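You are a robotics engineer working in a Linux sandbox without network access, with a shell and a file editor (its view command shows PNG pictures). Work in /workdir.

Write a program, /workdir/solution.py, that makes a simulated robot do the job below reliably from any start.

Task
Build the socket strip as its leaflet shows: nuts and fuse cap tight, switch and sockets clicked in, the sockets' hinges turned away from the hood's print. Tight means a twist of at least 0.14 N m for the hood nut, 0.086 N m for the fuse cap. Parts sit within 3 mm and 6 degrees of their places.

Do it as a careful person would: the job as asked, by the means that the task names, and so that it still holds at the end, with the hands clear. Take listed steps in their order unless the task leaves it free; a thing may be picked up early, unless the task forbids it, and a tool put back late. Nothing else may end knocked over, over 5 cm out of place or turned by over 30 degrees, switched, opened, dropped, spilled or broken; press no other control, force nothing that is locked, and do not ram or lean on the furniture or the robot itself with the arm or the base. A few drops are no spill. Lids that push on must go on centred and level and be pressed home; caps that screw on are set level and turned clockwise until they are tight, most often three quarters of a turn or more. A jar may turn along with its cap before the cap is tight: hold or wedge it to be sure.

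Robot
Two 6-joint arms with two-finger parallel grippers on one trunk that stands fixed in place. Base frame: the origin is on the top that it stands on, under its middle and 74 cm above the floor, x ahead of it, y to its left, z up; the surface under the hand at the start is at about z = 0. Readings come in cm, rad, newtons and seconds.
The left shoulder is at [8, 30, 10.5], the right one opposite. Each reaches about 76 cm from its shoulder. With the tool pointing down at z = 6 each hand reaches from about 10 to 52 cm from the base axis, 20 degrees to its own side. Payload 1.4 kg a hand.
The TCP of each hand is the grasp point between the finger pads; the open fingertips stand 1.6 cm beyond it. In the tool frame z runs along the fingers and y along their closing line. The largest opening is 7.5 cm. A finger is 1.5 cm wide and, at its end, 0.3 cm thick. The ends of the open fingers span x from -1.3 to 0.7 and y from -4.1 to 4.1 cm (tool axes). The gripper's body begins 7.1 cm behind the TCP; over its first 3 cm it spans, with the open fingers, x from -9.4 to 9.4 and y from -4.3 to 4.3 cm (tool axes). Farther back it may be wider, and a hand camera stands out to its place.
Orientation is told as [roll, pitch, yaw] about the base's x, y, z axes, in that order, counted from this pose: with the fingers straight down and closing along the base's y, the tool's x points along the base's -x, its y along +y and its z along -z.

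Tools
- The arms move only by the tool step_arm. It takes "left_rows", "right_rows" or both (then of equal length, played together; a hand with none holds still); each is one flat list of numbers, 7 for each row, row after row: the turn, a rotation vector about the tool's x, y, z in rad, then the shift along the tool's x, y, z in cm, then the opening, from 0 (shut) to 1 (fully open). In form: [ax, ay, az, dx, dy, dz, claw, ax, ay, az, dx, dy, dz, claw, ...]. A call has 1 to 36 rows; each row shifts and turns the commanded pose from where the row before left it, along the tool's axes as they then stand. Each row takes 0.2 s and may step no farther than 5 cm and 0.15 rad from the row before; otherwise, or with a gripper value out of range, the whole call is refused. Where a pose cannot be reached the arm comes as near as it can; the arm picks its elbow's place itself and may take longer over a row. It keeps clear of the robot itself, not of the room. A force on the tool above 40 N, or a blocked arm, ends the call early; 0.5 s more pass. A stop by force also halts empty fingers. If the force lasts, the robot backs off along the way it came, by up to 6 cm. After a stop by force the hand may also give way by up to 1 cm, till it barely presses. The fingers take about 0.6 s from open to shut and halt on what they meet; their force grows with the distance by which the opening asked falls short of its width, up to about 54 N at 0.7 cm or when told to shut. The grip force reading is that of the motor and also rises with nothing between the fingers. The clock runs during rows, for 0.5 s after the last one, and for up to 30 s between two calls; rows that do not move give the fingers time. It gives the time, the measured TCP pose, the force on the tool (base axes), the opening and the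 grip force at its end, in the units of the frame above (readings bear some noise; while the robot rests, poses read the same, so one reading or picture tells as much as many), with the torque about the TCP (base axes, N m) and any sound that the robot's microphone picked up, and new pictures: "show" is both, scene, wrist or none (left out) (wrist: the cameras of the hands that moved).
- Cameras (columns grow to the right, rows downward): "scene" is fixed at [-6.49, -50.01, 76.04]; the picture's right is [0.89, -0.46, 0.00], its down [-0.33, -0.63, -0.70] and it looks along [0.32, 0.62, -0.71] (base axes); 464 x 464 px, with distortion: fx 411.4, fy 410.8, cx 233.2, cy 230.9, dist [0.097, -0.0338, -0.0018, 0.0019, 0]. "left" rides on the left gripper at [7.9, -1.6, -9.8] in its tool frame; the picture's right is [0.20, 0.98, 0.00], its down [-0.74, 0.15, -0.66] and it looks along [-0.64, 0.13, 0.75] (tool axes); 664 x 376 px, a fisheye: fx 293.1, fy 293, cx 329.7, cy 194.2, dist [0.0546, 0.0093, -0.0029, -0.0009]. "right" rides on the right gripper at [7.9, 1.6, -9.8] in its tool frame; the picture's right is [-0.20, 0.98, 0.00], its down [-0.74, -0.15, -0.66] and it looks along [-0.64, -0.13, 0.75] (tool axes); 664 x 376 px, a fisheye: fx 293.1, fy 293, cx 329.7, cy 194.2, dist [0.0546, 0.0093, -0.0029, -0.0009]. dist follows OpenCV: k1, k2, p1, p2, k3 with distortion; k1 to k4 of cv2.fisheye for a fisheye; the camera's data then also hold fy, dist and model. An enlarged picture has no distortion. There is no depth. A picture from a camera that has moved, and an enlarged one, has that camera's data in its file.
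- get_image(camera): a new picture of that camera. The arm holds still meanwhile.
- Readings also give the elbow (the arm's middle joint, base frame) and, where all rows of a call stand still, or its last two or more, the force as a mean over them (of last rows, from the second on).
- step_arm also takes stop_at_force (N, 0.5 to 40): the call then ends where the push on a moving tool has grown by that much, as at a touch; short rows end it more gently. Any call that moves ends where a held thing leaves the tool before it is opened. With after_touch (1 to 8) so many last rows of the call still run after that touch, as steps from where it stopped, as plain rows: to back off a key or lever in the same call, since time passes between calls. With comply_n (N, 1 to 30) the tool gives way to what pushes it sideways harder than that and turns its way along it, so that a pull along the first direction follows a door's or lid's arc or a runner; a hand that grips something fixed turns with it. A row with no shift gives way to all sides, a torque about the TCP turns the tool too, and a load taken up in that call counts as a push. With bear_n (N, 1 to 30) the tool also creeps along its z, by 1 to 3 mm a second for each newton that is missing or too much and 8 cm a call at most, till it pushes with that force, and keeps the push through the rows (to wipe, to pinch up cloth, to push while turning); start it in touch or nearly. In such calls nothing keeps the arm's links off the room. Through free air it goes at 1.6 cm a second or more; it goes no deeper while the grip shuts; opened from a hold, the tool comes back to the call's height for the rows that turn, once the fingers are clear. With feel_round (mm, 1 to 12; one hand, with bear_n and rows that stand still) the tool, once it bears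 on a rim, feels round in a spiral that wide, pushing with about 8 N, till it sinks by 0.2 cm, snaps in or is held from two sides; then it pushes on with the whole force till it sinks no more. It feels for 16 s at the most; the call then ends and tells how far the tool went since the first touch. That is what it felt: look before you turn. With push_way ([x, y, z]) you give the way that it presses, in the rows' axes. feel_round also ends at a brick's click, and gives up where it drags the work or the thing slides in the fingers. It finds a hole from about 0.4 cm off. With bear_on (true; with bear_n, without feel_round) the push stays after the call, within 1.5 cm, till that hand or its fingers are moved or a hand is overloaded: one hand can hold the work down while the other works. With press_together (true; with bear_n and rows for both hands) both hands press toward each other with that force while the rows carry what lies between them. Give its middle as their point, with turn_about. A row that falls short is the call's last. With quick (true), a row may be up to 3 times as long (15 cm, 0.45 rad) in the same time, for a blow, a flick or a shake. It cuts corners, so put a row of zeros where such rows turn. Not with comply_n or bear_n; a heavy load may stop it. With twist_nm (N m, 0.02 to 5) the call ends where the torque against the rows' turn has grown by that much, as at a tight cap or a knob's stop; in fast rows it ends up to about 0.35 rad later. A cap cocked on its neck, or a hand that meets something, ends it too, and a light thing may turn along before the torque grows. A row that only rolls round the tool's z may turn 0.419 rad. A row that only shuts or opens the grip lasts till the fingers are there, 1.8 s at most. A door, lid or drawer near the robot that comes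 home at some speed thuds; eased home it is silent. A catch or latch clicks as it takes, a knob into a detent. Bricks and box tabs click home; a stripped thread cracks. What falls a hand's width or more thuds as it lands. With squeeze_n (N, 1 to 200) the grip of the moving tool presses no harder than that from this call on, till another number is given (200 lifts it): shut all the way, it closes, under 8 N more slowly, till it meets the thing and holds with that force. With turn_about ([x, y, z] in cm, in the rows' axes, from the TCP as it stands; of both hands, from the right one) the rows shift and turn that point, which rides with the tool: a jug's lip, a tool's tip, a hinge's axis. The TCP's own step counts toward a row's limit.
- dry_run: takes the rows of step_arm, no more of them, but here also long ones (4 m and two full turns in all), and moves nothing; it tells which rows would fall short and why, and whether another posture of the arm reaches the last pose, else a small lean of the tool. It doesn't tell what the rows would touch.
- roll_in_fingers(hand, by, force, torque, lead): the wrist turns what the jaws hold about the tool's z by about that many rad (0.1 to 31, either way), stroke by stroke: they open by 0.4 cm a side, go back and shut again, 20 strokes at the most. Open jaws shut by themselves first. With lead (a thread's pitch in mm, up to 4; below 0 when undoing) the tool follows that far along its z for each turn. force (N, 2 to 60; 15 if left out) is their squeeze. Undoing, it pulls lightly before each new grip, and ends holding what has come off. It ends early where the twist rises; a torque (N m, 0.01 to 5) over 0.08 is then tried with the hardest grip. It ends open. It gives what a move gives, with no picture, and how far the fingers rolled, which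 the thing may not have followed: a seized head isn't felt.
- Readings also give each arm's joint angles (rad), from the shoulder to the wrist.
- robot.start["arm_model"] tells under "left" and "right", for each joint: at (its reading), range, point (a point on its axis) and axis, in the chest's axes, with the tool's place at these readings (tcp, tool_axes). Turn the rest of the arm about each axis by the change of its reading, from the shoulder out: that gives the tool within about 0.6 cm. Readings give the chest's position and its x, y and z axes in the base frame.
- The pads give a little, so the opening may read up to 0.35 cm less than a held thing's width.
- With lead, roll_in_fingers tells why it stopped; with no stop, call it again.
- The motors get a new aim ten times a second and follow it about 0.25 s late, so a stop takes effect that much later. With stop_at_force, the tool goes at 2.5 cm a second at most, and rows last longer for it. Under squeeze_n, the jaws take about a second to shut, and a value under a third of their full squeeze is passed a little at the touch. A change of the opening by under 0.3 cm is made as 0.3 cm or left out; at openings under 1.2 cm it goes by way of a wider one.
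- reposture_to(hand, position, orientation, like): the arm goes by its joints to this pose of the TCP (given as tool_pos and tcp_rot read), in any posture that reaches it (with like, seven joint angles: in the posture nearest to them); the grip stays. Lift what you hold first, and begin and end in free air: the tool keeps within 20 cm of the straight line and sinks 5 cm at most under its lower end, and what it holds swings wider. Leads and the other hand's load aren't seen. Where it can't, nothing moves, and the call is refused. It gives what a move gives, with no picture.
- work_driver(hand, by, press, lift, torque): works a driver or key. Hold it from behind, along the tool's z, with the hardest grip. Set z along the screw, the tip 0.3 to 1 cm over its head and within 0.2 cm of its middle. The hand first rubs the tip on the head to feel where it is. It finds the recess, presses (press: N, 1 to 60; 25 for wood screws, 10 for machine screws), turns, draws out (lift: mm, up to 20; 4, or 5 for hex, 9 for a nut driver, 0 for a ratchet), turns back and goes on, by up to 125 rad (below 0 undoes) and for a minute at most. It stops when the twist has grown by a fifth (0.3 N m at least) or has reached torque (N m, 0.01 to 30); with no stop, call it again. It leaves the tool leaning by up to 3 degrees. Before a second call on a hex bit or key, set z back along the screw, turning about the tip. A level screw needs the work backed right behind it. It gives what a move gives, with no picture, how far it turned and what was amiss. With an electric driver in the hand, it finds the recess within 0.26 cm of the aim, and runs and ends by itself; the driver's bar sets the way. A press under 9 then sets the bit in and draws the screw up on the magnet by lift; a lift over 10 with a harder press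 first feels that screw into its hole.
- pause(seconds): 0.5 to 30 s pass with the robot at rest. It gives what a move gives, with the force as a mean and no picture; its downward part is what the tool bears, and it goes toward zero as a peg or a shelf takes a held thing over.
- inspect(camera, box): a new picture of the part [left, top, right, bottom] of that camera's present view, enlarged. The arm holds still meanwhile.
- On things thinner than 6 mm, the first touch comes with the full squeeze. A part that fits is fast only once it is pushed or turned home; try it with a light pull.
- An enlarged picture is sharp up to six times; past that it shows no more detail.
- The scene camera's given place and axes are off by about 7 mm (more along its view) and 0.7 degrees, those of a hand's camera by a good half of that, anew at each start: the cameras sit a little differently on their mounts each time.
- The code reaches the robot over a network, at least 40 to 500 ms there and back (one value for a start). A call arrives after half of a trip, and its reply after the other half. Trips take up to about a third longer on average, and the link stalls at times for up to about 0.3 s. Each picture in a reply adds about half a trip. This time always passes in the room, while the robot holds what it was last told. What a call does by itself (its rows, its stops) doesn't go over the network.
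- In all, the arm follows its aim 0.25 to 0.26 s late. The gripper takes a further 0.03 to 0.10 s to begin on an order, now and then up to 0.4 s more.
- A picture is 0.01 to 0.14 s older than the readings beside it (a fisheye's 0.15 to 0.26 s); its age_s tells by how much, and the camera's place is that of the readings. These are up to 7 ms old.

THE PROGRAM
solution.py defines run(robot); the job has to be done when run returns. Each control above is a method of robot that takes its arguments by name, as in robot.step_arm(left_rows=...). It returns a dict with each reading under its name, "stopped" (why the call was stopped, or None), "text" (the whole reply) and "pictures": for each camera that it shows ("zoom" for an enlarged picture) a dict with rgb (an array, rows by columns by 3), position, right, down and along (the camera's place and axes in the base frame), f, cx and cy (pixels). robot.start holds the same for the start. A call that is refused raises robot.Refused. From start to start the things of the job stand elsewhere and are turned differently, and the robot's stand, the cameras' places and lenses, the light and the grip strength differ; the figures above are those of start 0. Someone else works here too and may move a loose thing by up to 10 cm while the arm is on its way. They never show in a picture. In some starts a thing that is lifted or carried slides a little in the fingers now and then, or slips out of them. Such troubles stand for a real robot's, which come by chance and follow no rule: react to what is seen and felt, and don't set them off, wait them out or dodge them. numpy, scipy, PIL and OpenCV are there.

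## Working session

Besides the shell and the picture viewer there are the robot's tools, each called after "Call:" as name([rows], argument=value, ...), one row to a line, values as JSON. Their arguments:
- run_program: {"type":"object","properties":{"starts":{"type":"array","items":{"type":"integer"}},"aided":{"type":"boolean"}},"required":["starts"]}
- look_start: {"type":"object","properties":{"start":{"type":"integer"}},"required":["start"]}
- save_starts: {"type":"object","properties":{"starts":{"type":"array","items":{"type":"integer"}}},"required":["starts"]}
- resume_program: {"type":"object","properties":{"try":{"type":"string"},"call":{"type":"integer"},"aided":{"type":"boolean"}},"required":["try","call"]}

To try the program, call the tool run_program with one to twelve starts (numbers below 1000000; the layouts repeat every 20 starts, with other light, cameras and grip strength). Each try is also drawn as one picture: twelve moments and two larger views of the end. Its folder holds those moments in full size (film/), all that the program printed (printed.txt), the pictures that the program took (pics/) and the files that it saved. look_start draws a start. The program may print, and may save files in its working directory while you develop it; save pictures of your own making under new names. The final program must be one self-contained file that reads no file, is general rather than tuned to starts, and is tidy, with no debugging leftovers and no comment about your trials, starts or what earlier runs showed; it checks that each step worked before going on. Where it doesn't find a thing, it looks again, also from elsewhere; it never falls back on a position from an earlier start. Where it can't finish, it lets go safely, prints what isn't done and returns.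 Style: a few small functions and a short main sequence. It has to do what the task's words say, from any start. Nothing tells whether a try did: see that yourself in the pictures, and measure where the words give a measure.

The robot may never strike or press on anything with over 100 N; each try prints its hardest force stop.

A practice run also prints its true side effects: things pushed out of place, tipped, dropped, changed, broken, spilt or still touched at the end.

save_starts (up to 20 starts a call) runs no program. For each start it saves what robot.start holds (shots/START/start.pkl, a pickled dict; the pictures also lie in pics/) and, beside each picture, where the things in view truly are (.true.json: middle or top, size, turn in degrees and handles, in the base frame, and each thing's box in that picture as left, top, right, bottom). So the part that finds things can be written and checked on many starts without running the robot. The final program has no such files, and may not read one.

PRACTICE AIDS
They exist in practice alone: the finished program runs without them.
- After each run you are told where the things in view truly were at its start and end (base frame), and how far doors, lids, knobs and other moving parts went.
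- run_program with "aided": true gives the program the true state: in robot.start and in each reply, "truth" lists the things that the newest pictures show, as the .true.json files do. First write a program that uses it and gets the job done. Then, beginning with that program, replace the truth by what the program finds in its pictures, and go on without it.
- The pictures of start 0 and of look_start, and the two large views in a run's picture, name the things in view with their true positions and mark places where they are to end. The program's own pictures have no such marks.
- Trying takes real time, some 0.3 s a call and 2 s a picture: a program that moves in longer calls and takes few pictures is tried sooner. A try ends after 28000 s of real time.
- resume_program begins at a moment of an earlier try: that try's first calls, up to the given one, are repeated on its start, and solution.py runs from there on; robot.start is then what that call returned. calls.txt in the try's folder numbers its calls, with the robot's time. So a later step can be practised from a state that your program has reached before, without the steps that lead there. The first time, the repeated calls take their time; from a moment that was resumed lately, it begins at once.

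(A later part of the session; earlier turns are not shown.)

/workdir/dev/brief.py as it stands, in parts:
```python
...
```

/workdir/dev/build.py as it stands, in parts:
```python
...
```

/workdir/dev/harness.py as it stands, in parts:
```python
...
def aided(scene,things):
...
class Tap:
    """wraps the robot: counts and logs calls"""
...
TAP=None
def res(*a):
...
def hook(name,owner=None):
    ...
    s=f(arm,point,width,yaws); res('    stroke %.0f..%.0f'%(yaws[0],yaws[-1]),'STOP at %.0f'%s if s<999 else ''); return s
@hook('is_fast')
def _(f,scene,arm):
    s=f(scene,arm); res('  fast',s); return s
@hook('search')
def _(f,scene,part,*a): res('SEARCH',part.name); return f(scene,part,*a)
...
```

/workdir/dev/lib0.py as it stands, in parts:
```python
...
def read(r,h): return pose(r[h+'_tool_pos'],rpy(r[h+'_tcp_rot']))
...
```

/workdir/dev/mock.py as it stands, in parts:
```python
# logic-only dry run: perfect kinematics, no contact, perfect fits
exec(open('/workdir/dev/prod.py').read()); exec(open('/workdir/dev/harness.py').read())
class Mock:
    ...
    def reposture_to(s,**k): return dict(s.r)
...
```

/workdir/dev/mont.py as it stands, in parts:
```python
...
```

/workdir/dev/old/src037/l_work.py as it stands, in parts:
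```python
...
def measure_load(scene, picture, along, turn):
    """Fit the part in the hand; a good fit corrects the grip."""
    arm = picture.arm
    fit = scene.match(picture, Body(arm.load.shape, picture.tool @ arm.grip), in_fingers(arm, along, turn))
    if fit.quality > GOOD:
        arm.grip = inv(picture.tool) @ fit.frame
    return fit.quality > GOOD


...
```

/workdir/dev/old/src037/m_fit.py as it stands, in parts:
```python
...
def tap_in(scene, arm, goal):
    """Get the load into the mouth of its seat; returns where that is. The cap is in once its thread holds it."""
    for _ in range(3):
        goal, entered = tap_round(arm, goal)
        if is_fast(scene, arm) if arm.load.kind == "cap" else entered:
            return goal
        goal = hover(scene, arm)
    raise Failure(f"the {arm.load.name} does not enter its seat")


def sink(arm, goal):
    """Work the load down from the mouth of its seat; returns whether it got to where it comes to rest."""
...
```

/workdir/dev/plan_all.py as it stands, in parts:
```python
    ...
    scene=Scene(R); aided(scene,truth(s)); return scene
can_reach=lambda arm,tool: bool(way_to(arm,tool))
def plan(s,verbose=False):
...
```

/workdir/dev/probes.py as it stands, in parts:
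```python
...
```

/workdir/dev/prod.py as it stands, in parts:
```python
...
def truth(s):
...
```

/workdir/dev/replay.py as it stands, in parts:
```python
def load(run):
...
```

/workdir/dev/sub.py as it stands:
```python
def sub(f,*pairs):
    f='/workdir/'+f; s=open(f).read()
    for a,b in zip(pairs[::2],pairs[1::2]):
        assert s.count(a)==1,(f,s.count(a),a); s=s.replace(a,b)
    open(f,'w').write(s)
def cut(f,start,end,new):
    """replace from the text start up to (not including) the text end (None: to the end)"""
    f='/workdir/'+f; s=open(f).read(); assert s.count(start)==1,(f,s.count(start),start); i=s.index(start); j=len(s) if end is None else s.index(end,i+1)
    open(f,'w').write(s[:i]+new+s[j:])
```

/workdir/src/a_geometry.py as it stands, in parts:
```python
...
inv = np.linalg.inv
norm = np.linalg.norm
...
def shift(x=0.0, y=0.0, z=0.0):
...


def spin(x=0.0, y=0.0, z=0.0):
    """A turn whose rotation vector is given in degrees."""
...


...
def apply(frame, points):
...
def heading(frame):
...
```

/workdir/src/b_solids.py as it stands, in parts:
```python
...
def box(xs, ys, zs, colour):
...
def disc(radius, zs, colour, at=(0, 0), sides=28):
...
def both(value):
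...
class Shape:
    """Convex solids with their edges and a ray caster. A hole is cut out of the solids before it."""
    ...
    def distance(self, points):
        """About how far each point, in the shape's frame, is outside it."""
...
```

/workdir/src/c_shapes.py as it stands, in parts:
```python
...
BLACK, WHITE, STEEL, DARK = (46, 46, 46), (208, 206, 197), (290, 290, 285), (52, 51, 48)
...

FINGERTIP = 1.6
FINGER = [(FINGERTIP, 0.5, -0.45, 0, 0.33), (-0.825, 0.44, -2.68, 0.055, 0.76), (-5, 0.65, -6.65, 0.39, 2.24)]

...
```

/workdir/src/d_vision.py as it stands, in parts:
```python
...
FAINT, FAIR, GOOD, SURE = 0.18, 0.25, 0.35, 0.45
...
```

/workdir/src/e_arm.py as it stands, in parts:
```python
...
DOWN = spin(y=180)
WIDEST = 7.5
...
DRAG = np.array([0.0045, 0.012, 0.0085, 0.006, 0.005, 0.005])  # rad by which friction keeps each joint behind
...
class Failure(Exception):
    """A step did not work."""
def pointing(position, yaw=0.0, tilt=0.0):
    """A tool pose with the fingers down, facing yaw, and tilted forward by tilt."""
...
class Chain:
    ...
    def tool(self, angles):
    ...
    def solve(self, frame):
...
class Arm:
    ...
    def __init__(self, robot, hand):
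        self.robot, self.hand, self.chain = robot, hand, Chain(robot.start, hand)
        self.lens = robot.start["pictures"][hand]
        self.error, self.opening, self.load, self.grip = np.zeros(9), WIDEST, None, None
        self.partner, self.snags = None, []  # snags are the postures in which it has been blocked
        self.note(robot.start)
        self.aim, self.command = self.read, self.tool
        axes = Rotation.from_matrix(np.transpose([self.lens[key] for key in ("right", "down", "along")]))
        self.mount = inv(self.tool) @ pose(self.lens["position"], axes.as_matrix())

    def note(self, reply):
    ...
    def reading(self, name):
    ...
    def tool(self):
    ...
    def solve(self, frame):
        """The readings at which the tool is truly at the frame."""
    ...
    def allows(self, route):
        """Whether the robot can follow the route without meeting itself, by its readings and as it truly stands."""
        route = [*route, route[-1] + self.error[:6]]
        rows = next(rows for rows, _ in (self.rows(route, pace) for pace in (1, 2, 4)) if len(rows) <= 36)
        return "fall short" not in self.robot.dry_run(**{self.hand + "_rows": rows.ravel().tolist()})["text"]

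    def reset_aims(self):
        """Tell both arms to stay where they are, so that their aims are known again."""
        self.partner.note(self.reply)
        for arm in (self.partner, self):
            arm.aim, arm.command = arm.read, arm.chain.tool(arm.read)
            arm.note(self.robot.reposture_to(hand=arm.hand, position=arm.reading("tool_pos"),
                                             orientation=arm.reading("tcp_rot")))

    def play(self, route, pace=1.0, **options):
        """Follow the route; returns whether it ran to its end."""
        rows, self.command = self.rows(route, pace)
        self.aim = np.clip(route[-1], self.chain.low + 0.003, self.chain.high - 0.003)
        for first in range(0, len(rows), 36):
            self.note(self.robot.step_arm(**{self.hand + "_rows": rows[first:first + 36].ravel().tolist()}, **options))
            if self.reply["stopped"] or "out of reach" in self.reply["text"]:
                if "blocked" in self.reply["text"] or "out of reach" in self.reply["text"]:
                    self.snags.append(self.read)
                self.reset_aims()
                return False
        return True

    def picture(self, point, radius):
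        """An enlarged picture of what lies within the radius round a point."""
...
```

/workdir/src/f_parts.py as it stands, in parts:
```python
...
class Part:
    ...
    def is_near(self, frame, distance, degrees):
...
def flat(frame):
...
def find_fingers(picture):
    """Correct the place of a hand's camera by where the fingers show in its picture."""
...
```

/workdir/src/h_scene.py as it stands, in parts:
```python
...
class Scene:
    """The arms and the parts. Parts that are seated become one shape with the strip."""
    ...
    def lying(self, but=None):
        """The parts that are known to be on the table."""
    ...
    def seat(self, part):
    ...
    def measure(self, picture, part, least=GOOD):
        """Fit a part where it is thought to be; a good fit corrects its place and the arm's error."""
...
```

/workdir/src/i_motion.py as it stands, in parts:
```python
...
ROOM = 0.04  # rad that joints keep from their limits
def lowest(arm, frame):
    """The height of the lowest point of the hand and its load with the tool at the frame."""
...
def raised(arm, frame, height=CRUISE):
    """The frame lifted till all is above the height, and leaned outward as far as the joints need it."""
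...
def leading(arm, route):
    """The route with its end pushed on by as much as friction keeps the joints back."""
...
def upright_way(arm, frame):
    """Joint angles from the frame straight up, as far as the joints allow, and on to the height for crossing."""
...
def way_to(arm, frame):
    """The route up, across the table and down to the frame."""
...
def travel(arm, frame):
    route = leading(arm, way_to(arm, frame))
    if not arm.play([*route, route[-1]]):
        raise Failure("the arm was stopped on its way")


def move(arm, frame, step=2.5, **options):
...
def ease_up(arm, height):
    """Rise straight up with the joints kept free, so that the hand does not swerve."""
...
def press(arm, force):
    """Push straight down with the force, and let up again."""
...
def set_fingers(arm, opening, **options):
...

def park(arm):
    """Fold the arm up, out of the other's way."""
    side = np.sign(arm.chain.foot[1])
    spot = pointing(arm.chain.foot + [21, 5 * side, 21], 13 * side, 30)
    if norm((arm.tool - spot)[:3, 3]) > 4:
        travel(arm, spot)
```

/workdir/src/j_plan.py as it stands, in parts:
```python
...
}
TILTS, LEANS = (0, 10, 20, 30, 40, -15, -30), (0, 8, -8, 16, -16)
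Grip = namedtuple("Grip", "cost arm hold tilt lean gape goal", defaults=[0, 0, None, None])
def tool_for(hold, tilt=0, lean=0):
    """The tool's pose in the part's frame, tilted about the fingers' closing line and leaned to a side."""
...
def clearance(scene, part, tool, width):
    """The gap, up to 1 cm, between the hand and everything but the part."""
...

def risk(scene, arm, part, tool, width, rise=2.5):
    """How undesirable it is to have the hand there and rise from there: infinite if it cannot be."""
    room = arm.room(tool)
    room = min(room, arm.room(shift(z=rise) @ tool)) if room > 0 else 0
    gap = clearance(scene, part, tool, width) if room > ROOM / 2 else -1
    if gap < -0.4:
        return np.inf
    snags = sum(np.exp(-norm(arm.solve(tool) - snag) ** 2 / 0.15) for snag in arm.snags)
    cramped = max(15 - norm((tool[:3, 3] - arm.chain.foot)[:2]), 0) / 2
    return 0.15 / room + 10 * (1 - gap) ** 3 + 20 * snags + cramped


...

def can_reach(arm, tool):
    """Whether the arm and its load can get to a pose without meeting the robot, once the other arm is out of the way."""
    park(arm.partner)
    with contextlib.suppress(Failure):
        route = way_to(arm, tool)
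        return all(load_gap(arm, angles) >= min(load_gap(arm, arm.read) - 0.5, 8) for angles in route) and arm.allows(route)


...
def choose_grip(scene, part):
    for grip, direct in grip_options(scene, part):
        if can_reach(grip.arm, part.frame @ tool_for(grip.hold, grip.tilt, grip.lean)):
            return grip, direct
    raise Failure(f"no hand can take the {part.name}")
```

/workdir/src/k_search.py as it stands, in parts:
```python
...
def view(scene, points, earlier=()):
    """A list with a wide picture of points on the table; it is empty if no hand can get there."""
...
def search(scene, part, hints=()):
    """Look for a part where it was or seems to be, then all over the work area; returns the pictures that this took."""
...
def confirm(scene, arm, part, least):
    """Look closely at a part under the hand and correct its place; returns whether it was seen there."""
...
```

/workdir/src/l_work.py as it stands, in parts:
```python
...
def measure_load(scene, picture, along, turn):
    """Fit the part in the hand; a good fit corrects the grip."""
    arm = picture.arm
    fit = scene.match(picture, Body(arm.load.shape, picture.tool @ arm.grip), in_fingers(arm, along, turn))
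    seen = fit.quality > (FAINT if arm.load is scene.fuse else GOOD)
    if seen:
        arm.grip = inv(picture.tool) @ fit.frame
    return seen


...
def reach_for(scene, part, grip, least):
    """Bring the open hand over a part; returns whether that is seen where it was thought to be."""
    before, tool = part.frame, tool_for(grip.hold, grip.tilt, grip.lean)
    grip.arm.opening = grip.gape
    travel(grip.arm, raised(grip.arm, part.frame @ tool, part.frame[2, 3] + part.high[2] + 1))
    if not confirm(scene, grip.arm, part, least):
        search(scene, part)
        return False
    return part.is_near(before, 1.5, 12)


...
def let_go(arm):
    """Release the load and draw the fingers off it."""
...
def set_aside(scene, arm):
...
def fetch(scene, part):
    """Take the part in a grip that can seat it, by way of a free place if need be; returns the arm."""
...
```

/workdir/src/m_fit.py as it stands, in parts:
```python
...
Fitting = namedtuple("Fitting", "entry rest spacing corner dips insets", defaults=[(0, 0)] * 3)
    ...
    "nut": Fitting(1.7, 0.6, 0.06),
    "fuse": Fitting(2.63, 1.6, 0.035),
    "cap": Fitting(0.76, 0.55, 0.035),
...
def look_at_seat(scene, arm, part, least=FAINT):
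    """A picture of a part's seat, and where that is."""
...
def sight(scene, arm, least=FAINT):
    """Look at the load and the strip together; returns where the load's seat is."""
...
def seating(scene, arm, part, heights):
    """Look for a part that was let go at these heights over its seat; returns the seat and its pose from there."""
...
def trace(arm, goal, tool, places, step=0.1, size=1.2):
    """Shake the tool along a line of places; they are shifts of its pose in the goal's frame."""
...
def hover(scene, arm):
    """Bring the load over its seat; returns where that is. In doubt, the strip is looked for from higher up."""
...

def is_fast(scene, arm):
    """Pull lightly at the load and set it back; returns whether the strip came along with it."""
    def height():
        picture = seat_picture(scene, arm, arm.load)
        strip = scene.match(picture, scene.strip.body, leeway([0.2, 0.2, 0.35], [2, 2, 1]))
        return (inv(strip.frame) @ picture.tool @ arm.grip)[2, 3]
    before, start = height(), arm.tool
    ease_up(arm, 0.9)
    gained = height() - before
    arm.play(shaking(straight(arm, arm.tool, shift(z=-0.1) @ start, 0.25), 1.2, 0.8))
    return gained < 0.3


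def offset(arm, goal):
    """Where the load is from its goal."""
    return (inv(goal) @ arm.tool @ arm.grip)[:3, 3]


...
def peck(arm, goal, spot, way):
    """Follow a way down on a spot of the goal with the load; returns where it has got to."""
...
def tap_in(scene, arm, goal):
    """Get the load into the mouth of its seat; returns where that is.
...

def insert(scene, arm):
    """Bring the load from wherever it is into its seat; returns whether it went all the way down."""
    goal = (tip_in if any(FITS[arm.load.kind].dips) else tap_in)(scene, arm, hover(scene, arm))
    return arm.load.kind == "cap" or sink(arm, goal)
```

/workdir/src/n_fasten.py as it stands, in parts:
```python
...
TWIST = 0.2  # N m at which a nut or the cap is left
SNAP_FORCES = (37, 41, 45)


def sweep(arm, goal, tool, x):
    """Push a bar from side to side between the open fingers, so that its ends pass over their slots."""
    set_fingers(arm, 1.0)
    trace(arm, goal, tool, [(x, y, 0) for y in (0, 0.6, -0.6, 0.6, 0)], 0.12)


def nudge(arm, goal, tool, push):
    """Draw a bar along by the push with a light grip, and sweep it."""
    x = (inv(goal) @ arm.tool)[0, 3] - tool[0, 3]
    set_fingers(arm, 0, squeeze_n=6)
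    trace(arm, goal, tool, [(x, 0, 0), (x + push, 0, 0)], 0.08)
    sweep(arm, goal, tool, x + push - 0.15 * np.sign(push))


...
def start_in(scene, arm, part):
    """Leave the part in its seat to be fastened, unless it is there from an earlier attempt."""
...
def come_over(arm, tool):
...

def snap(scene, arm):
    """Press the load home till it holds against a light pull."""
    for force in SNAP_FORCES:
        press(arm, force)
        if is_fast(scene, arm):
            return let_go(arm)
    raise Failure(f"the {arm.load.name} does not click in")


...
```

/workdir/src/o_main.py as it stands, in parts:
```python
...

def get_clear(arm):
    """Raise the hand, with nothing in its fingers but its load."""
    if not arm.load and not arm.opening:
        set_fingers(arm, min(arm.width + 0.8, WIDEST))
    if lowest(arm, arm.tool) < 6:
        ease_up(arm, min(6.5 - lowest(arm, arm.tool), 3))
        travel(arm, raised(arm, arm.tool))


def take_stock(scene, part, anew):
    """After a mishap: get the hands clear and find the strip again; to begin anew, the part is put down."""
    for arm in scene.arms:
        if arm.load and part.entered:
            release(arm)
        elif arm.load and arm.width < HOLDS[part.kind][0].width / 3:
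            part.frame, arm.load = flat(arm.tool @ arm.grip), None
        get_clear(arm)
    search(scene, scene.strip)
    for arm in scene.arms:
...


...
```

```bash
cd /workdir
grep -ho "heard[^|]*" runs/04*/trace.txt runs/039*/trace.txt | sort | uniq -c | sort -rn | head; python3 dev/brief.py 040_start203 | cut -c1-170 | head -120; ls runs/040_start203 | grep -v fit | head -40
```

```text
     30 heard: snap
      4 heard: snap 
4 fingers left True (-20 +22 -6|-0.1 +0.2 +0.2)
6 fingers right True (+40 +12 -39|-0.3 -0.6 +0.0)
6 SEARCH base
12 place base (33.0 19.3 0.0|-87)
52 place base (33.0 19.3 0.0|-87)
52 workplace (54.6 21.4 0.0|0)
52 place hood (45.3 18.1 0.0|-80)
52 place socket (50.9 -7.4 0.0|-152)
52 place socket (18.1 9.1 0.0|-19)
52 place socket (23.7 -5.4 0.0|-89)
52 place switch (22.5 20.0 0.0|-73)
52 place block (18.5 32.0 0.0|-34)
52 place cap (9.5 -1.0 0.0|-1)
52 place holder (31.4 45.2 0.0|-9)
52 place brown bar (17.7 44.4 0.0|-1)
52 place green bar (17.4 38.2 0.0|174)
52 place blue bar (39.4 39.6 0.0|174)
52 SEARCH gland
56 place gland (47.8 46.3 0.0|132)
56 SEARCH nut
61 place nut (15.6 21.1 0.0|-3)
61 SEARCH nut
65 place nut (32.8 -2.5 0.0|3)
65 workplace (54.6 21.5 0.0|0)
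== 65 130s brown bar
69 pick brown bar (17.9 44.6 0.0|-1) left cost 4.4 yaw 0 tilt 0 lean 0 to (31.3 15.1 0.9|-87)
74 grip off (+3 -1 -1|+0.4 -0.3 +0.0) w 0.49
76 sight (-23 -8 +168|-0.2 -0.3 -0.3)  w 0.49
86 bar (0, 0) (+3 +7 +1|+3.3 -0.0 +0.1) 
== 87 193s green bar
90 pick green bar (17.6 38.1 0.0|174) left cost 1.3 yaw 180 tilt 0 lean 0 to (33.3 15.2 0.9|94)
94 grip off (-21 +0 -18|-0.5 +0.7 +0.0) w 0.49
96 sight (+20 -3 +158|+0.3 +0.1 +0.7)  w 0.49
106 bar (0, 0) (-0 -4 -0|-4.5 -0.0 +0.0) 
== 107 251s blue bar
110 pick blue bar (39.5 39.7 0.0|174) left cost 4.5 yaw 180 tilt 0 lean 0 to (35.2 15.4 0.9|94)
115 grip off (+4 +0 +5|-0.6 +0.2 +0.2) w 0.49
117 sight (+16 -8 +174|+0.4 +0.2 +0.9)  w 0.49
127 bar (0, 0) (+2 -3 -1|-3.9 +0.1 -0.0) 
== 128 311s gland
131 pick gland (47.7 46.3 0.0|132) left cost 2.4 yaw 180 tilt 0 lean 0 to (31.8 34.4 2.1|-86)
134 FAILURE the left hand does not get to its grip
136 SEARCH base
139 place base (32.7 19.5 0.0|-87)
142 pick gland (47.6 46.4 0.0|132) left cost 1.9 yaw 0 tilt -15 lean 0 to (43.0 43.5 0.0|120)
148 grip off (-2 -1 +31|+0.4 -1.5 -0.1) w 2.66
156 pick gland (43.0 43.5 0.0|118) left cost 0.8 yaw 0 tilt 0 lean 0 to (31.9 34.4 2.1|-87)
162 grip off (-14 -1 +26|+0.3 -1.4 -0.3) w 2.66
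164 sight (-9 -16 +264|-0.5 +0.9 +0.5)  w 2.66
166 peck +1-26:96
167 sight (-2 +3 +95|-0.6 +0.4 -0.7)  w 2.66
168 peck -3+4:33 -8+6:11
173 seating (+1 +2 -4|+0.6 -1.5 +0.4) 
== 173 419s block
176 pick block (18.7 31.7 0.0|-34) left cost 2.0 yaw 0 tilt 0 lean 0 to (32.3 25.5 0.8|-86)
181 grip off (+15 +5 -25|+0.4 +0.1 +0.3) w 3.71
183 sight (-24 +0 +163|-0.1 -1.2 +0.9)  w 3.71
185 peck +6-6:-11
186 sight (+11 +6 -10|-0.2 +1.3 -0.8)  w 3.71
190 seating (+6 +2 -8|-0.7 -0.1 -1.2) 
== 190 459s hood
193 pick hood (45.2 18.2 0.0|-78) left cost 1.4 yaw 0 tilt 0 lean 0 to (32.5 19.3 2.2|-86)
198 grip off (-4 -2 -1|+0.2 -0.1 +0.1) w 5.98
200 sight (-31 -810 +591|-0.9 +1.1 +0.3)  w 5.98
203 peck +4-2:130 +4-4:56 +6+0:38 -2+0:6
== 209 506s nut
214 pick nut (15.8 21.1 0.0|-3) left cost 1.8 yaw 0 tilt 0 lean 0 to (31.6 32.3 5.8|94)
219 grip off (+16 +3 -9|-0.1 +0.1 +0.3) w 2.06
221 sight (-9 -6 +258|+0.2 +0.1 -1.0)  w 2.06
222 peck +5-2:92 +7-3:40
227 seating (+7 +2 +33|-0.3 +0.3 +0.1) 
233 stroke . . . .
252 seating (-8 -1 +16|-0.4 -0.6 +0.0) 
258 stroke . . . .
277 seating (-6 -0 +0|-0.4 -0.9 -0.0) 
283 stroke . S169
292 seating (-4 -1 -6|+0.3 -1.0 +0.0) 
300 stroke S1
== 301 782s nut
304 pick nut (32.8 -2.6 0.0|0) left cost 1.2 yaw 210 tilt 0 lean 0 to (33.7 5.4 5.8|-145)
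309 grip off (+3 -1 +16|-0.0 +0.3 +0.3) w 2.06
311 sight (+54 -59 +165|-2.0 -0.4 -1.5)  w 2.06
312 peck +3+15:139
313 sight (+6 +4 +148|+1.1 +1.4 -0.2)  w 2.06
313 touch (+16 +14 +170|+1.1 +1.4 -0.2)
314 peck -2+9:170 -4-5:115 -3-6:55
320 seating (-10 +0 +37|+0.0 -0.4 -0.1) 
326 stroke . . . .
345 seating (+2 +4 +30|-0.0 +0.8 +0.1) 
351 stroke . . . .
370 seating (+2 +6 +11|-0.0 +0.6 +0.0) 
376 stroke . . S20
391 seating (-7 -1 -10|+0.4 -0.6 -0.1) 
399 stroke S1
== 400 1096s fuse
403 pick fuse (31.4 45.1 0.4|-9) left cost 1.0 yaw 300 tilt 0 lean 0 to (31.8 28.8 5.0|-25)
409 grip off (-4 +2 +29|+0.9 +0.4 +0.0) w 0.53
411 sight (-0 +38 +330|+0.2 +0.8 -0.7)  w 0.53
412 peck +10+9:269
413 sight (+10 +5 +273|+0.1 -0.7 -0.1)  w 0.53
413 touch (+14 +0 +263|+0.1 -0.7 -0.1)
414 peck +4+0:263 +4+1:263 -10-3:264 +4+1:264 +4+1:263 +6+3:264
420 sight (+5 +3 +273|+0.1 -0.6 -0.0)  w 0.53
420 touch (+10 -1 +263|+0.1 -0.6 -0.0)
421 peck +5-1:262 -5-2:263 +5+2:263 -12+1:198 -10-0:128
429 seating (-2 +1 +15|-0.4 -0.7 -0.0) 
== 429 1174s cap
432 pick cap (9.8 -1.2 0.0|-2) left cost 1.5 yaw 300 tilt 0 lean 0 to (31.4 28.7 5.0|-24)
436 grip off (+7 -9 +14|-1.4 -1.1 +0.0) w 1.89
438 sight (+2 -5 +177|-0.5 +0.1 +0.2)  w 1.89
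439 peck +22+2:59
440 sight (+18 +9 +64|-0.1 -0.4 +0.2)  w 1.89
440 touch (+13 +15 +76|-0.1 -0.4 +0.2)
441 peck +3+8:77 -4-4:52
446 seating (+2 -3 +39|-0.7 -0.5 -0.0) 
452 stroke . . . .
473 seating (+1 -6 -2|-1.8 -0.0 +0.0) 
482 stroke S170
483 seating (+4 -2 -7|-0.5 -1.1 +0.0) 
491 stroke S9
calls.txt
film
film.png
log.pkl
pics
printed.txt
res.txt
solution.py
state107.pkl
state128.pkl
state173.pkl
state190.pkl
state209.pkl
state301.pkl
state400.pkl
state429.pkl
state492.pkl
state521.pkl
state562.pkl
state596.pkl
state65.pkl
state87.pkl
trace.txt
```

```bash
cd /workdir && cat > /tmp/edit1.py <<'EOF'
exec(open('/workdir/dev/sub.py').read())
# ---- arms
sub('src/e_arm.py',
'''        self.partner, self.snags = None, []  # snags are the postures in which it has been blocked
''','''        self.partner, self.snaps, self.astray = None, 0, False
        self.snags = []  # the postures in which it has been blocked
''',
'''        route = [*route, route[-1] + self.error[:6]]
''','''        route = [*route, route[-1] + self.error[:6], route[-1] + DRAG, route[-1] - DRAG]
''',
'''        """Tell both arms to stay where they are, so that their aims are known again."""
        self.partner.note(self.reply)
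        for arm in (self.partner, self):
            arm.aim, arm.command = arm.read, arm.chain.tool(arm.read)
            arm.note(self.robot.reposture_to(hand=arm.hand, position=arm.reading("tool_pos"),
                                             orientation=arm.reading("tcp_rot")))
''','''        """Tell both arms to stay where they are, so that their aims are known again; one that refuses is astray."""
        self.partner.note(self.reply)
        for arm in (self.partner, self):
            arm.aim, arm.command, arm.astray = arm.read, arm.chain.tool(arm.read), True
            with contextlib.suppress(self.robot.Refused):
                arm.note(self.robot.reposture_to(hand=arm.hand, position=arm.reading("tool_pos"),
                                                 orientation=arm.reading("tcp_rot")))
                arm.astray = False
''',
'''            if self.reply["stopped"] or "out of reach" in self.reply["text"]:
''','''            self.snaps += "heard: snap" in self.reply["text"]
            if self.reply["stopped"] or "out of reach" in self.reply["text"]:
''')
sub('src/i_motion.py',
'''    route = leading(arm, way_to(arm, frame))
    if not arm.play([*route, route[-1]]):
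        raise Failure("the arm was stopped on its way")
''','''    """Go up, across and down to the frame, and come to rest there."""
    if arm.astray:
        arm.play(upright_way(arm, arm.tool))
        arm.reset_aims()
    route = leading(arm, way_to(arm, frame))
    if not arm.play([*route, *[route[-1]] * 3]):
        raise Failure("the arm was stopped on its way")
''',
'''def park(arm):''','''def get_clear(arm):
    """Raise the hand, with nothing in its fingers but its load."""
    if not arm.load and not arm.opening:
        set_fingers(arm, min(arm.width + 0.8, WIDEST))
    if lowest(arm, arm.tool) < 6:
        ease_up(arm, min(6.5 - lowest(arm, arm.tool), 3))
        travel(arm, raised(arm, arm.tool))


def park(arm):''')
cut('src/o_main.py','def get_clear(arm):','def take_stock','')
sub('src/o_main.py',
'''        get_clear(arm)
    search(scene, scene.strip)
    for arm in scene.arms:
        if anew and arm.load and part is not scene.fuse:
            set_aside(scene, arm)
''','''        get_clear(arm)
    search(scene, scene.strip)
    for arm in scene.arms:
        if not arm.load:
            park(arm)
        elif anew and part is not scene.fuse:
            set_aside(scene, arm)
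''')
# ---- trunk
sub('src/c_shapes.py',
'''FINGERTIP = 1.6
''','''# The space round the pole and the arms' feet that the robot keeps its hands out of.
TRUNK = Shape([disc(2.1, (0, 60), DARK, sides=12), disc(6, (0, 7), DARK, sides=16),
               *(disc(7, (0, 14.8), DARK, (6, y), 16) for y in both(30)),
               *(box((2.1, 10.3), (y - 11.3, y + 11.3), (0, 7.2), DARK) for y in both(30))])

FINGERTIP = 1.6
''')
sub('src/j_plan.py',
'''def risk(scene, arm, part, tool, width, rise=2.5):
    """How undesirable it is to have the hand there and rise from there: infinite if it cannot be."""
    room = arm.room(tool)
    room = min(room, arm.room(shift(z=rise) @ tool)) if room > 0 else 0
    gap = clearance(scene, part, tool, width) if room > ROOM / 2 else -1
    if gap < -0.4:
        return np.inf
    snags = sum(np.exp(-norm(arm.solve(tool) - snag) ** 2 / 0.15) for snag in arm.snags)
    cramped = max(15 - norm((tool[:3, 3] - arm.chain.foot)[:2]), 0) / 2
    return 0.15 / room + 10 * (1 - gap) ** 3 + 20 * snags + cramped
''','''def trunk_gap(tool, width):
    """About how far the hand, taken as a few balls, stays from the trunk."""
    finger = [(-0.6, -0.3, -0.9, 1), (0.3, 2.2, -5.4, -0.2), (-6.2, 0.6, -4.6, 1.3)]
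    balls = np.array([(-6.8, 0, -11.3, 3.8), (9.1, 0, -9.9, 2),
                      *((x, side * (width / 2 + y), z, radius) for x, y, z, radius in finger for side in (-1, 1))])
    return (TRUNK.distance(apply(tool, balls[:, :3])) - balls[:, 3]).min()


def risk(scene, arm, part, tool, width, rise=2.5):
    """How undesirable it is to have the hand there and rise from there: infinite if it cannot be."""
    room = arm.room(tool)
    room = min(room, arm.room(shift(z=rise) @ tool)) if room > 0 else 0
    gap = clearance(scene, part, tool, width) if room > ROOM / 2 else -1
    if gap < -0.4:
        return np.inf
    angles = arm.solve(tool)
    snags = sum(np.exp(-norm(angles - snag) ** 2 / 0.15) for snag in arm.snags)
    cramped = max(2.5 - min(trunk_gap(tool, width), trunk_gap(arm.chain.tool(angles), width)), 0)
    return 0.15 / room + 10 * (1 - gap) ** 3 + 20 * snags + (2 * cramped ** 2 if cramped < 4 else np.inf)
''',
'''TILTS, LEANS = (0, 10, 20, 30, 40, -15, -30), (0, 8, -8, 16, -16)''','''TILTS, LEANS = (0, 10, 20, 30, 40, -10, -20, -30, -38), (0, 8, -8, 16, -16)''',
'''def can_reach(arm, tool):
    """Whether the arm and its load can get to a pose without meeting the robot, once the other arm is out of the way."""
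    park(arm.partner)
    with contextlib.suppress(Failure):
        route = way_to(arm, tool)
''','''def can_reach(arm, tool, opening):
    """Whether the arm and its load can get to a pose without meeting the robot, which judges by the fingers as they are."""
    park(arm.partner)
    with contextlib.suppress(Failure):
        if not arm.load and trunk_gap(tool, WIDEST) < 3 and abs(arm.opening - opening) > 0.3:
            get_clear(arm)
            set_fingers(arm, opening)
        route = way_to(arm, tool)
''',
'''part.frame @ tool_for(grip.hold, grip.tilt, grip.lean)):
            return grip, direct''','''part.frame @ tool_for(grip.hold, grip.tilt, grip.lean), grip.gape):
            return grip, direct''')
sub('src/k_search.py','can_reach(arm, tool):','can_reach(arm, tool, WIDEST):')
EOF
python3 /tmp/edit1.py && python3 dev/build.py; cat dev/prod.py
```

```text
unused: ['_', 'run'] lines 2006 longest 130
# loads the production modules into the caller's globals:  exec(open('/workdir/dev/prod.py').read())
import glob,pickle,json,sys,os,time
sys.path.insert(0,'/workdir/dev')
_src=globals().get('SRC','/workdir/src')
for _f in sorted(glob.glob(_src+'/[a-z]_*.py')): exec(compile(open(_f).read(),_f,'exec'))
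from mont import mont
np.set_printoptions(precision=3,suppress=True,linewidth=200)
def draw(pic,body,others=(),im=None,k=1.5,gain=1.):
    if im is None: im=cv2.convertScaleAbs(cv2.resize(pic.rgb,None,fx=k,fy=k,interpolation=cv2.INTER_CUBIC),alpha=gain)
    e=outline(pic,body,others,spacing=4,limit=3000)
    if len(e.points)<2: return im
    o,s=edge_offsets(pic,body.frame,e,3); ok=(s*np.exp(-.5*(o/1.6)**2)).max(1)
    for p,g in zip((pic.pixels(apply(body.frame,e.points))+.5)*k-.5,ok):
        cv2.circle(im,tuple(np.round(p*16).astype(int)),12,(0,255,255) if g>.3 else (255,0,255),-1,cv2.LINE_AA,4)
    return im
def truth(s):
    out=[]
    for c in ('scene','left','right'):
        for t in json.load(open(f'/workdir/shots/{s%20}/pics/000_{c}.true.json'))['things']:
            if not any(o['name']==t['name'] and o['centre']==t['centre'] for o in out): out.append(t)
    return out
class Recorder:
    """wraps the robot and logs every call"""
    def __init__(s,robot): s.robot=robot; s.start=robot.start; s.Refused=robot.Refused; s.log=[]
    def __getattr__(s,name):
        f=getattr(s.robot,name)
        def call(**k):
            r=f(**k); s.log.append((name,k,dict(r))); return r
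        return call
    def save(s,**extra): pickle.dump(dict(start=dict(s.start),log=s.log,**extra),open('log.pkl','wb'))
```

```bash
cd /workdir && cat > /tmp/edit2.py <<'EOF'
exec(open('/workdir/dev/sub.py').read())
sub('src/e_arm.py',', route[-1] + DRAG, route[-1] - DRAG]',']')
sub('src/l_work.py',
'''    seen = fit.quality > (FAINT if arm.load is scene.fuse else GOOD)
    if seen:
        arm.grip = inv(picture.tool) @ fit.frame
    return seen
''','''    if fit.quality > GOOD:
        arm.grip = inv(picture.tool) @ fit.frame
    return fit.quality > GOOD
''',
'''    if not confirm(scene, grip.arm, part, least):
        search(scene, part)
        return False
    return part.is_near(before, 1.5, 12)
''','''    for _ in range(3):
        expected = inv(grip.arm.tool) @ part.frame
        if not confirm(scene, grip.arm, part, least):
            search(scene, part)
            return False
        if norm((inv(grip.arm.tool) @ part.frame - expected)[:3, 3]) < 0.5:
            break
    return part.is_near(before, 1.5, 12)
''')
sub('src/m_fit.py','"fuse": Fitting(2.63, 1.6, 0.035)','"fuse": Fitting(2.63, 1.2, 0.035)')
cut('src/m_fit.py','def is_fast','def offset','')
sub('src/n_fasten.py',
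'''        insert(scene, arm)
        let_go(arm)
        part.entered = True
''','''        insert(scene, arm)
        if norm(offset(arm, sight(scene, arm))[:2]) > 0.65:
            raise Failure(f"the {part.name} has gone down beside its seat")
        let_go(arm)
        part.entered = True
''')
cut('src/n_fasten.py','def snap(scene, arm):',None,'''def snap_in(scene, arm, part):
    """Press a part home with the shut fingertips on its top, till it is heard to snap."""
    start_in(scene, arm, part)
    tool = pointing(np.add(PRESS_POINTS[part.kind], (0, 0, FINGERTIP)), heading(inv(arm.grip) @ DOWN))
    come_over(arm, scene.strip.frame @ part.seat @ shift(z=1.5) @ tool)
    goal, off = seating(scene, arm, part, [0.1, 0.6])
    set_fingers(arm, 0, squeeze_n=15)
    for force in SNAP_FORCES:
        trace(arm, goal, tool, [(0, 0, off[2, 3] + z) for z in (0.9, 0.5, -0.25)])
        press(arm, force)
        ease_up(arm, 0.9)
        if arm.snaps + arm.partner.snaps > sum(each.kind in PRESS_POINTS for each in scene.seated):
            return
    raise Failure(f"the {part.name} does not click in")


FITTERS = {"bar": lay_bar, "gland": set_in, "block": set_in, "hood": set_hood, "nut": screw_on, "fuse": drop_fuse,
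           "cap": screw_on, "switch": snap_in, "socket": snap_in}
''')
sub('src/n_fasten.py','SNAP_FORCES = (37, 41, 45)\n','SNAP_FORCES = (37, 41, 45)\nPRESS_POINTS = {"switch": (0, -0.3, 2.42), "socket": (0, 0, 3.73)}  # the switch\'s is on the rocker\'s low half\n')
EOF
python3 /tmp/edit2.py && python3 dev/build.py; python3 dev/brief.py 040_start203 492 | cut -c1-150 | head -40; grep -n "heard" -B3 -A2 runs/040_start203/trace.txt | cut -c1-200 | head -40
```

```text
unused: ['_', 'run'] lines 1988 longest 130
== 492 1358s switch
495 pick switch (22.4 19.7 0.0|-73) left cost 0.8 yaw 0 tilt 0 lean 0 to (31.7 25.5 4.1|-84)
500 grip off (+10 +1 -4|-0.2 -0.3 +0.3) w 3.18
502 sight (+8 -4 +285|-0.5 -0.1 +0.1)  w 3.18
504 peck +15-8:80
505 sight (+6 +1 +86|-0.3 +0.4 +0.4)  w 3.18
509 seating (+3 +0 +6|-0.1 +0.9 +0.2) 
518 fast True
== 521 1425s socket
525 pick socket (50.6 -7.2 0.0|-151) right cost 3.6 yaw 270 tilt 0 lean 8 to (33.0 -2.7 0.0|150)
531 grip off (-8 +3 +7|-0.1 +2.0 -0.8) w 4.34
540 pick socket (32.8 -2.7 0.0|150) left cost 1.4 yaw 90 tilt 0 lean 0 to (32.1 20.7 3.1|-84)
544 grip off (+1 +16 +22|+0.5 +0.1 +0.1) w 4.3
546 sight (+21 +23 +274|+0.4 -0.2 -0.6)  w 4.3
547 peck +9+10:130
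548 sight (+5 +11 +134|+1.1 -0.4 -0.1)  w 4.3
548 touch (+4 +12 +133|+1.1 -0.4 -0.1)
549 peck +7+8:135 +0+7:133 -1-8:76 +5-2:16
559 fast True
== 562 1533s socket
565 pick socket (18.0 8.8 0.0|-19) left cost 0.7 yaw 270 tilt 0 lean 0 to (17.0 7.3 0.0|-60)
570 grip off (-1 +12 +19|-0.7 +0.1 +0.4) w 4.3
578 pick socket (17.1 7.5 0.0|-60) left cost 1.0 yaw 90 tilt 0 lean 0 to (32.6 15.2 3.1|-84)
582 grip off (+1 -2 +6|-1.2 -0.1 -0.1) w 4.3
584 sight (+27 -20 +356|+0.4 -0.5 -0.2)  w 4.3
585 peck +7-1:62 +6+1:17
593 fast True
== 596 1617s socket
599 pick socket (23.5 -5.5 0.0|-88) left cost 1.5 yaw 90 tilt 0 lean 0 to (33.3 9.6 3.1|-84)
604 grip off (+2 -7 +9|-0.9 -0.2 -0.2) w 4.3
606 sight (-16 -42 +269|-0.9 +0.5 -0.1)  w 4.3
607 peck +10+11:127
608 sight (+13 +17 +138|+0.8 -0.8 -0.0)  w 4.3
608 touch (+13 +20 +133|+0.8 -0.8 -0.0)
609 peck +3+8:128 +6+9:128 -7-1:134 -2+1:133 -3-5:133 +6-11:69 +6+1:24
622 fast True
628 END cpu 164
808-[510] step_arm {'left_rows': 1} t 1405.5 [31.92, 25.71, 6.22] F [-2.0, -0.2, 1.6] w 3.99 
809-[511] step_arm {'left_rows': 9} t 1408.2 [32.09, 25.62, 6.0] F [2.7, 0.4, 0.1] w 3.99 
810-[512] step_arm {'left_rows': 1, 'squeeze_n': 200} t 1409.6 [32.14, 25.64, 6.04] F [1.6, -0.5, 0.8] w 2.27 
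811:[513] step_arm {'left_rows': 7} t 1412.0 [31.77, 25.5, 5.37] F [3.6, -0.1, 33.7] w 2.27 heard: snap
812-[514] step_arm {'left_rows': 3} t 1413.6 [32.07, 25.57, 5.89] F [-2.3, 1.6, 3.3] w 2.27 
813-[515]   fit strip q=0.69 n=122 d=[ 0.06  0.02 -0.02] [ 0.4 -0.1 -0.1]
--
873-[552] step_arm {'left_rows': 13} t 1515.6 [32.06, 20.85, 6.46] F [0.6, -0.2, 0.6] w 4.3 
874-[552] RES     peck +5 -2 +16 F1
875-[553] step_arm {'left_rows': 1, 'squeeze_n': 200} t 1517.3 [32.06, 20.85, 6.46] F [0.7, -0.2, 0.3] w 4.3 
876:[554] step_arm {'left_rows': 7} t 1519.7 [31.95, 21.0, 5.75] F [2.0, -0.9, 31.3] w 4.3 heard: snap
877-[555] step_arm {'left_rows': 3} t 1521.2 [32.05, 20.89, 6.29] F [0.3, 0.1, 3.5] w 4.3 
878-[556]   fit strip q=0.36 n=244 d=[-0.02 -0.07 -0.  ] [-0.6  0.5  0.2]
--
924-[586] step_arm {'left_rows': 13} t 1598.7 [32.9, 15.44, 6.56] F [0.4, -1.2, 2.1] w 4.3 
925-[586] RES     peck +6 +1 +17 F2
926-[587] step_arm {'left_rows': 1, 'squeeze_n': 200} t 1600.3 [32.89, 15.42, 6.57] F [0.4, -0.5, 1.9] w 4.3 
927:[588] step_arm {'left_rows': 7} t 1602.7 [32.73, 15.5, 5.83] F [1.3, -1.6, 31.6] w 4.3 heard: snap
928-[589] step_arm {'left_rows': 3} t 1604.4 [32.81, 15.34, 6.4] F [-2.9, 1.9, 2.3] w 4.3 
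929-[590]   fit strip q=0.42 n=219 d=[ 0.11 -0.09 -0.05] [-0.3  0.5 -0.1]
--
975-[615] step_arm {'left_rows': 13} t 1673.6 [33.71, 9.8, 6.72] F [1.7, -1.8, 1.3] w 4.3 
976-[615] RES     peck +6 +1 +24 F1
977-[616] step_arm {'left_rows': 1, 'squeeze_n': 200} t 1675.3 [33.64, 9.73, 6.71] F [1.3, -0.5, 1.7] w 4.3 
978:[617] step_arm {'left_rows': 7} t 1677.6 [33.56, 9.98, 5.78] F [0.5, -0.5, 32.9] w 4.3 heard: snap
979-[618] step_arm {'left_rows': 3} t 1679.2 [33.63, 9.77, 6.42] F [-1.9, 0.7, 2.5] w 4.3 
980-[619]   fit strip q=0.42 n=271 d=[ 0.   -0.1  -0.04] [-0.6  0.4 -0.2]
```

```bash
cd /workdir && cat dev/refit.py dev/statepics.py; python3 - <<'EOF'
exec(open('/workdir/dev/prod.py').read())
for t in truth(3):
    if 'hood' in t['name'] or 'socket' in t['name'] or 'switch' in t['name']: print(t)
EOF
```

```text
# offline: the fits of a run with their pictures and the scene as it stood
exec(open('/workdir/dev/survey.py').read())
def unpickle(f):
    f=open(f,'rb')
    while True:
        try: yield pickle.load(f)
        except EOFError: return
def records(run,want=lambda r:True):
    """yields record, scene, picture, body"""
    log=read_log(run); start=_unpack(next(log))
    class R: pass
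    R.start=start
    if 'arm_model' not in start or 'left' not in start['pictures']: R.start=pickle.load(open('/workdir/shots/0/start.pkl','rb'))
    scene=Scene(R); arms={a.hand:a for a in scene.arms}; P=scene.parts; n=-1
    for r in unpickle(f'/workdir/runs/{run}/fits.pkl'):
        if not want(r): continue
        while n<r['n']:
            n,nm,k,reply=next(log)
            if not isinstance(reply,str) and 'left_tool_pos' in reply:
                for a in scene.arms: a.note(reply)
        if 'zoom' in reply['pictures'] and reply['pictures']['zoom']['rgb'].ndim<3: _unpack(reply)
        for p,s in zip(P,r['seats']): p.seat=s
        for i in r['seated']:
            if P[i] not in scene.seated: scene.seat(P[i])
        for p,f in zip(P,r['frames']): p.frame=f
        A=arms[r['hand']]
        for a in scene.arms: a.load=None
        A.load=P[r['load']] if r['load'] else None; A.grip=r['grip']; A.tool_at=lambda q,t=r['tool']:t; A.mount=inv(r['tool'])@r['eye']; A.reply=dict(A.reply,**{A.hand+'_gripper_width':r['width']})
        pic=HandPicture(A,reply['pictures']['zoom']); pic.n=n
        same=[p for p in P if p.name==r['name'] and p not in scene.seated]
        part=A.load if A.load in same else min(same,key=lambda p:99 if p.frame is None else norm((p.frame-r['prior'])[:3,3]))
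        r['part']=part
        yield r,scene,pic,Body(part.shape,r['prior'])
exec(open('/workdir/dev/refit.py').read())
def pics(run,ns):
    """pictures n with the scene of the nearest earlier state"""
    import glob
    st=sorted(int(f.split('state')[1][:-4]) for f in glob.glob(f'/workdir/runs/{run}/state*.pkl'))
    s=pickle.load(open(f'/workdir/runs/{run}/state{max(x for x in st if x<=min(ns))}.pkl','rb'))
    log=read_log(run); next(log)
    class R: start=s['start']
    scene=restore(R,s)
    for n,nm,k,r in log:
        if n>max(ns): break
        if isinstance(r,str): continue
        if 'left_tool_pos' in r:
            for a in scene.arms: a.note(r)
        if n in ns:
            a=[a for a in scene.arms if a.hand==k['camera']][0]; a.load=None
            yield n,scene,HandPicture(a,_unpack(r)['pictures']['zoom'])
if __name__=='__main__':
  for run,ns in(('040_start213',[247,278,309]),('040_start209',[346,381]),('040_start211',[614,627,641])):
    for n,scene,p in pics(run,ns):
        hood=[q for q in scene.kit if q.kind=='hood'][0]
        scene.place(scene.strip,scene.spot([p],scene.strip,scene.strip.frame[:3,3],6).frame,[p])
        S=scene.strip.frame; shape=scene.strip.shape; scene.strip.frame=None
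        f=refine(p,Body(hood.shape,S@hood.seat),[p.fingers,Body(base_shape(),S)],S@hood.seat,leeway(.4,[4,2,1]))
        out=[]
        for lo,hi,roll in((0,0,0),(1,0,0),(0,1,0),(1,1,0),(.5,.5,5),(.5,.5,-5)):
            H=hood.seat@shift(z=.3*(lo+hi)+3.7)@pose(turn=(np.radians(roll),.6*(lo-hi)/31.6,0))@shift(z=-3.7)
            sh=Shape([moved(H,s) for s in hood.shape.solids]+base_shape().solids); fr=f.frame@inv(H)
            out.append(refine(p,Body(sh,fr),[p.fingers],fr,leeway(.3,1)).quality)
        print(run,n,vec(inv(S@hood.seat)@f.frame),np.round(out,3)); scene.strip.frame=S
{'name': 'strip hood', 'centre': [45.4, 18.4, 1.9], 'size': [31.6, 6.0, 3.8], 'yaw': -78.0, 'tilt': 0, 'foot_top_z': [0.0, 3.8], 'box': [152, 128, 258, 211]}
{'name': 'hood nut', 'centre': [16.0, 21.2, 0.6], 'size': [2.2, 2.1, 1.2], 'yaw': 15.0, 'tilt': 0, 'foot_top_z': [0.0, 1.2], 'box': [218, 294, 228, 303]}
{'name': 'hood nut', 'centre': [33.1, -2.4, 0.6], 'size': [2.2, 2.1, 1.2], 'yaw': 57.0, 'tilt': 0, 'foot_top_z': [0.0, 1.2], 'box': [289, 191, 300, 200]}
{'name': 'snap-in socket', 'centre': [18.3, 9.2, 1.8], 'size': [5.0, 5.2, 3.7], 'yaw': -19.0, 'tilt': 0, 'foot_top_z': [0.0, 3.7], 'box': [259, 259, 282, 281]}
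{'name': 'snap-in socket', 'centre': [23.8, -5.3, 1.8], 'size': [5.0, 5.2, 3.7], 'yaw': -88.0, 'tilt': 0, 'foot_top_z': [0.0, 3.7], 'box': [308, 214, 336, 241]}
{'name': 'snap-in socket', 'centre': [50.8, -7.2, 1.8], 'size': [5.0, 5.2, 3.7], 'yaw': -151.0, 'tilt': 0, 'foot_top_z': [0.0, 3.7], 'box': [273, 106, 301, 133]}
{'name': 'rocker switch', 'centre': [22.7, 19.9, 1.4], 'size': [2.5, 3.3, 2.7], 'yaw': -73.0, 'tilt': 0, 'foot_top_z': [0.0, 2.7], 'box': [210, 259, 227, 277]}
```

```bash
cd /workdir && python3 - <<'EOF'
exec(open('/workdir/dev/sub.py').read())
cut('dev/harness.py',"@hook('is_fast')","@hook('search')","""@hook('press')
def _(f,arm,force):
    f(arm,force); res('  press',force,'snaps',arm.snaps+arm.partner.snaps)
""")
sub('dev/mock.py',"""    @hook('is_fast')
    def _(f,*a): f(*a); return True
""","""    @hook('press')
    def _(f,arm,*a): f(arm,*a); arm.snaps+=1
""")
sub('dev/plan_all.py','can_reach=lambda arm,tool:','can_reach=lambda arm,tool,gape:')
sub('src/n_fasten.py','''    """Push a bar from side to side between the open fingers, so that its ends pass over their slots."""
    set_fingers(arm, 1.0)
''','''    """Push a long part from side to side between the open fingers, so that its ends pass over their mouths."""
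    set_fingers(arm, arm.width + 0.5)
''','Draw a bar along','Draw a long part along')
EOF
cat > solution.py <<'EOF'
exec(open('/workdir/dev/prod.py').read()); exec(open('/workdir/dev/harness.py').read())
LIMIT,FAILS=1200,6
def hood_truth(): return [t for t in TAP.truth if t['name']=='strip hood'][:1]
def keep(scene,hood,pic,tag,mode):
    pickle.dump(dict(n=pic.n,tag=tag,mode=mode,rgb=cv2.imencode('.png',pic.rgb)[1],f=pic.f,cx=pic.centre[0],cy=pic.centre[1],eye=pic.frame,tool=pic.tool,width=pic.width,strip=scene.strip.frame,hood=hood.frame,truth=TAP.truth),open('looks.pkl','ab'))
def state_of():
    t=hood_truth(); return (t[0]['centre'][2],t[0]['tilt'],t[0]['foot_top_z']) if t else None
def looks(scene,arm,hood,mode,tool):
    S=scene.strip.frame
    for x in(-9,9):
        travel(arm,raised(arm,S@hood.seat@shift(x)@tool,7)); keep(scene,hood,arm.picture(apply(S,(np.sign(x)*13,0,3)),6),'end%+d'%x,mode)
    out=S[:3,3]-arm.chain.foot; side=S[:3,1]*np.sign(S[:3,1]@out); yaw=np.degrees(np.arctan2(side[1],side[0]))
    for x in(-11,11):
        T=raised(arm,pointing(apply(S,(x,0,0))-3*side,yaw,15),7)
        if can_reach(arm,T,WIDEST):
            travel(arm,T); keep(scene,hood,arm.picture(apply(S,(np.sign(x)*12,0,2))-2*side,6.5),'side%+d'%x,mode)
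    T=raised(arm,pointing(S[:3,3]-6*side,yaw,15),9)
    if can_reach(arm,T,WIDEST):
        travel(arm,T)
        for x,r in((0,20),(-12,6.5),(12,6.5)): keep(scene,hood,arm.picture(apply(S,(x,0,2)),r),'mid%+d'%x,mode)
def run(robot):
    robot=Tap(robot); scene=Scene(robot); aided(scene,robot.start['truth'])
    try:
        scene.arms[0].reset_aims()
        for arm in scene.arms:
            park(arm); any(find_fingers(arm.picture(arm.tool[:3, 3], radius)) for radius in (5.6, 7, 4.8))
        search(scene,scene.strip)
        for p in scene.spots[1::4]:
            pics=view(scene,[p])
            for part in scene.lying():
                if part is not scene.fuse and norm(part.frame[:2,3]-p[:2])<14 and pics: scene.measure(pics[0],part)
        hood=[p for p in scene.kit if p.kind=='hood'][0]; g=np.random.default_rng(int(scene.strip.frame[0,3]*1000))
        for mode in g.permutation([1,-1,0]):
            arm=fetch(scene,hood); goal=tap_in(scene,arm,hover(scene,arm)); tool=inv(arm.grip)
            if mode: bad=shift(.12*mode,0,.4)@spin(y=-1.6*mode)
            else: bad=shift(z=3.7)@spin(x=g.choice([-2.5,2.5]))@shift(z=-3.1)
            for k in range(2): peck(arm,goal,(0,0),[shift(z=z)@bad for z in np.linspace(.7,-.1,8)])
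            scene.strip.frame=flat(arm.tool@arm.grip@inv(hood.seat)); let_go(arm); arm.picture(hood.middle,12)
            res('MODE',mode,'after release',state_of()); tool=pointing((tool[0,3],0,1.8+FINGERTIP),heading(tool@DOWN))
            looks(scene,arm,hood,mode,tool)
            goal=scene.strip.frame@hood.seat; travel(arm,shift(z=3)@goal@tool); goal=look_at_seat(scene,arm,hood)[1]; move(arm,goal@tool)
            for push in g.permutation([.8,-.8]):
                nudge(arm,goal,tool,push); arm.picture(hood.middle,12); res('  nudge',push,state_of())
            arm.opening=WIDEST; ease_up(arm,3); hood.frame=scene.strip.frame@hood.seat
            if mode==1: looks(scene,arm,hood,9,tool)
            get_clear(arm)
    except (Failure,Abort) as e: print('stopped',e)
EOF
python3 dev/build.py
```

```text
unused: ['_', 'run'] lines 1988 longest 130
```

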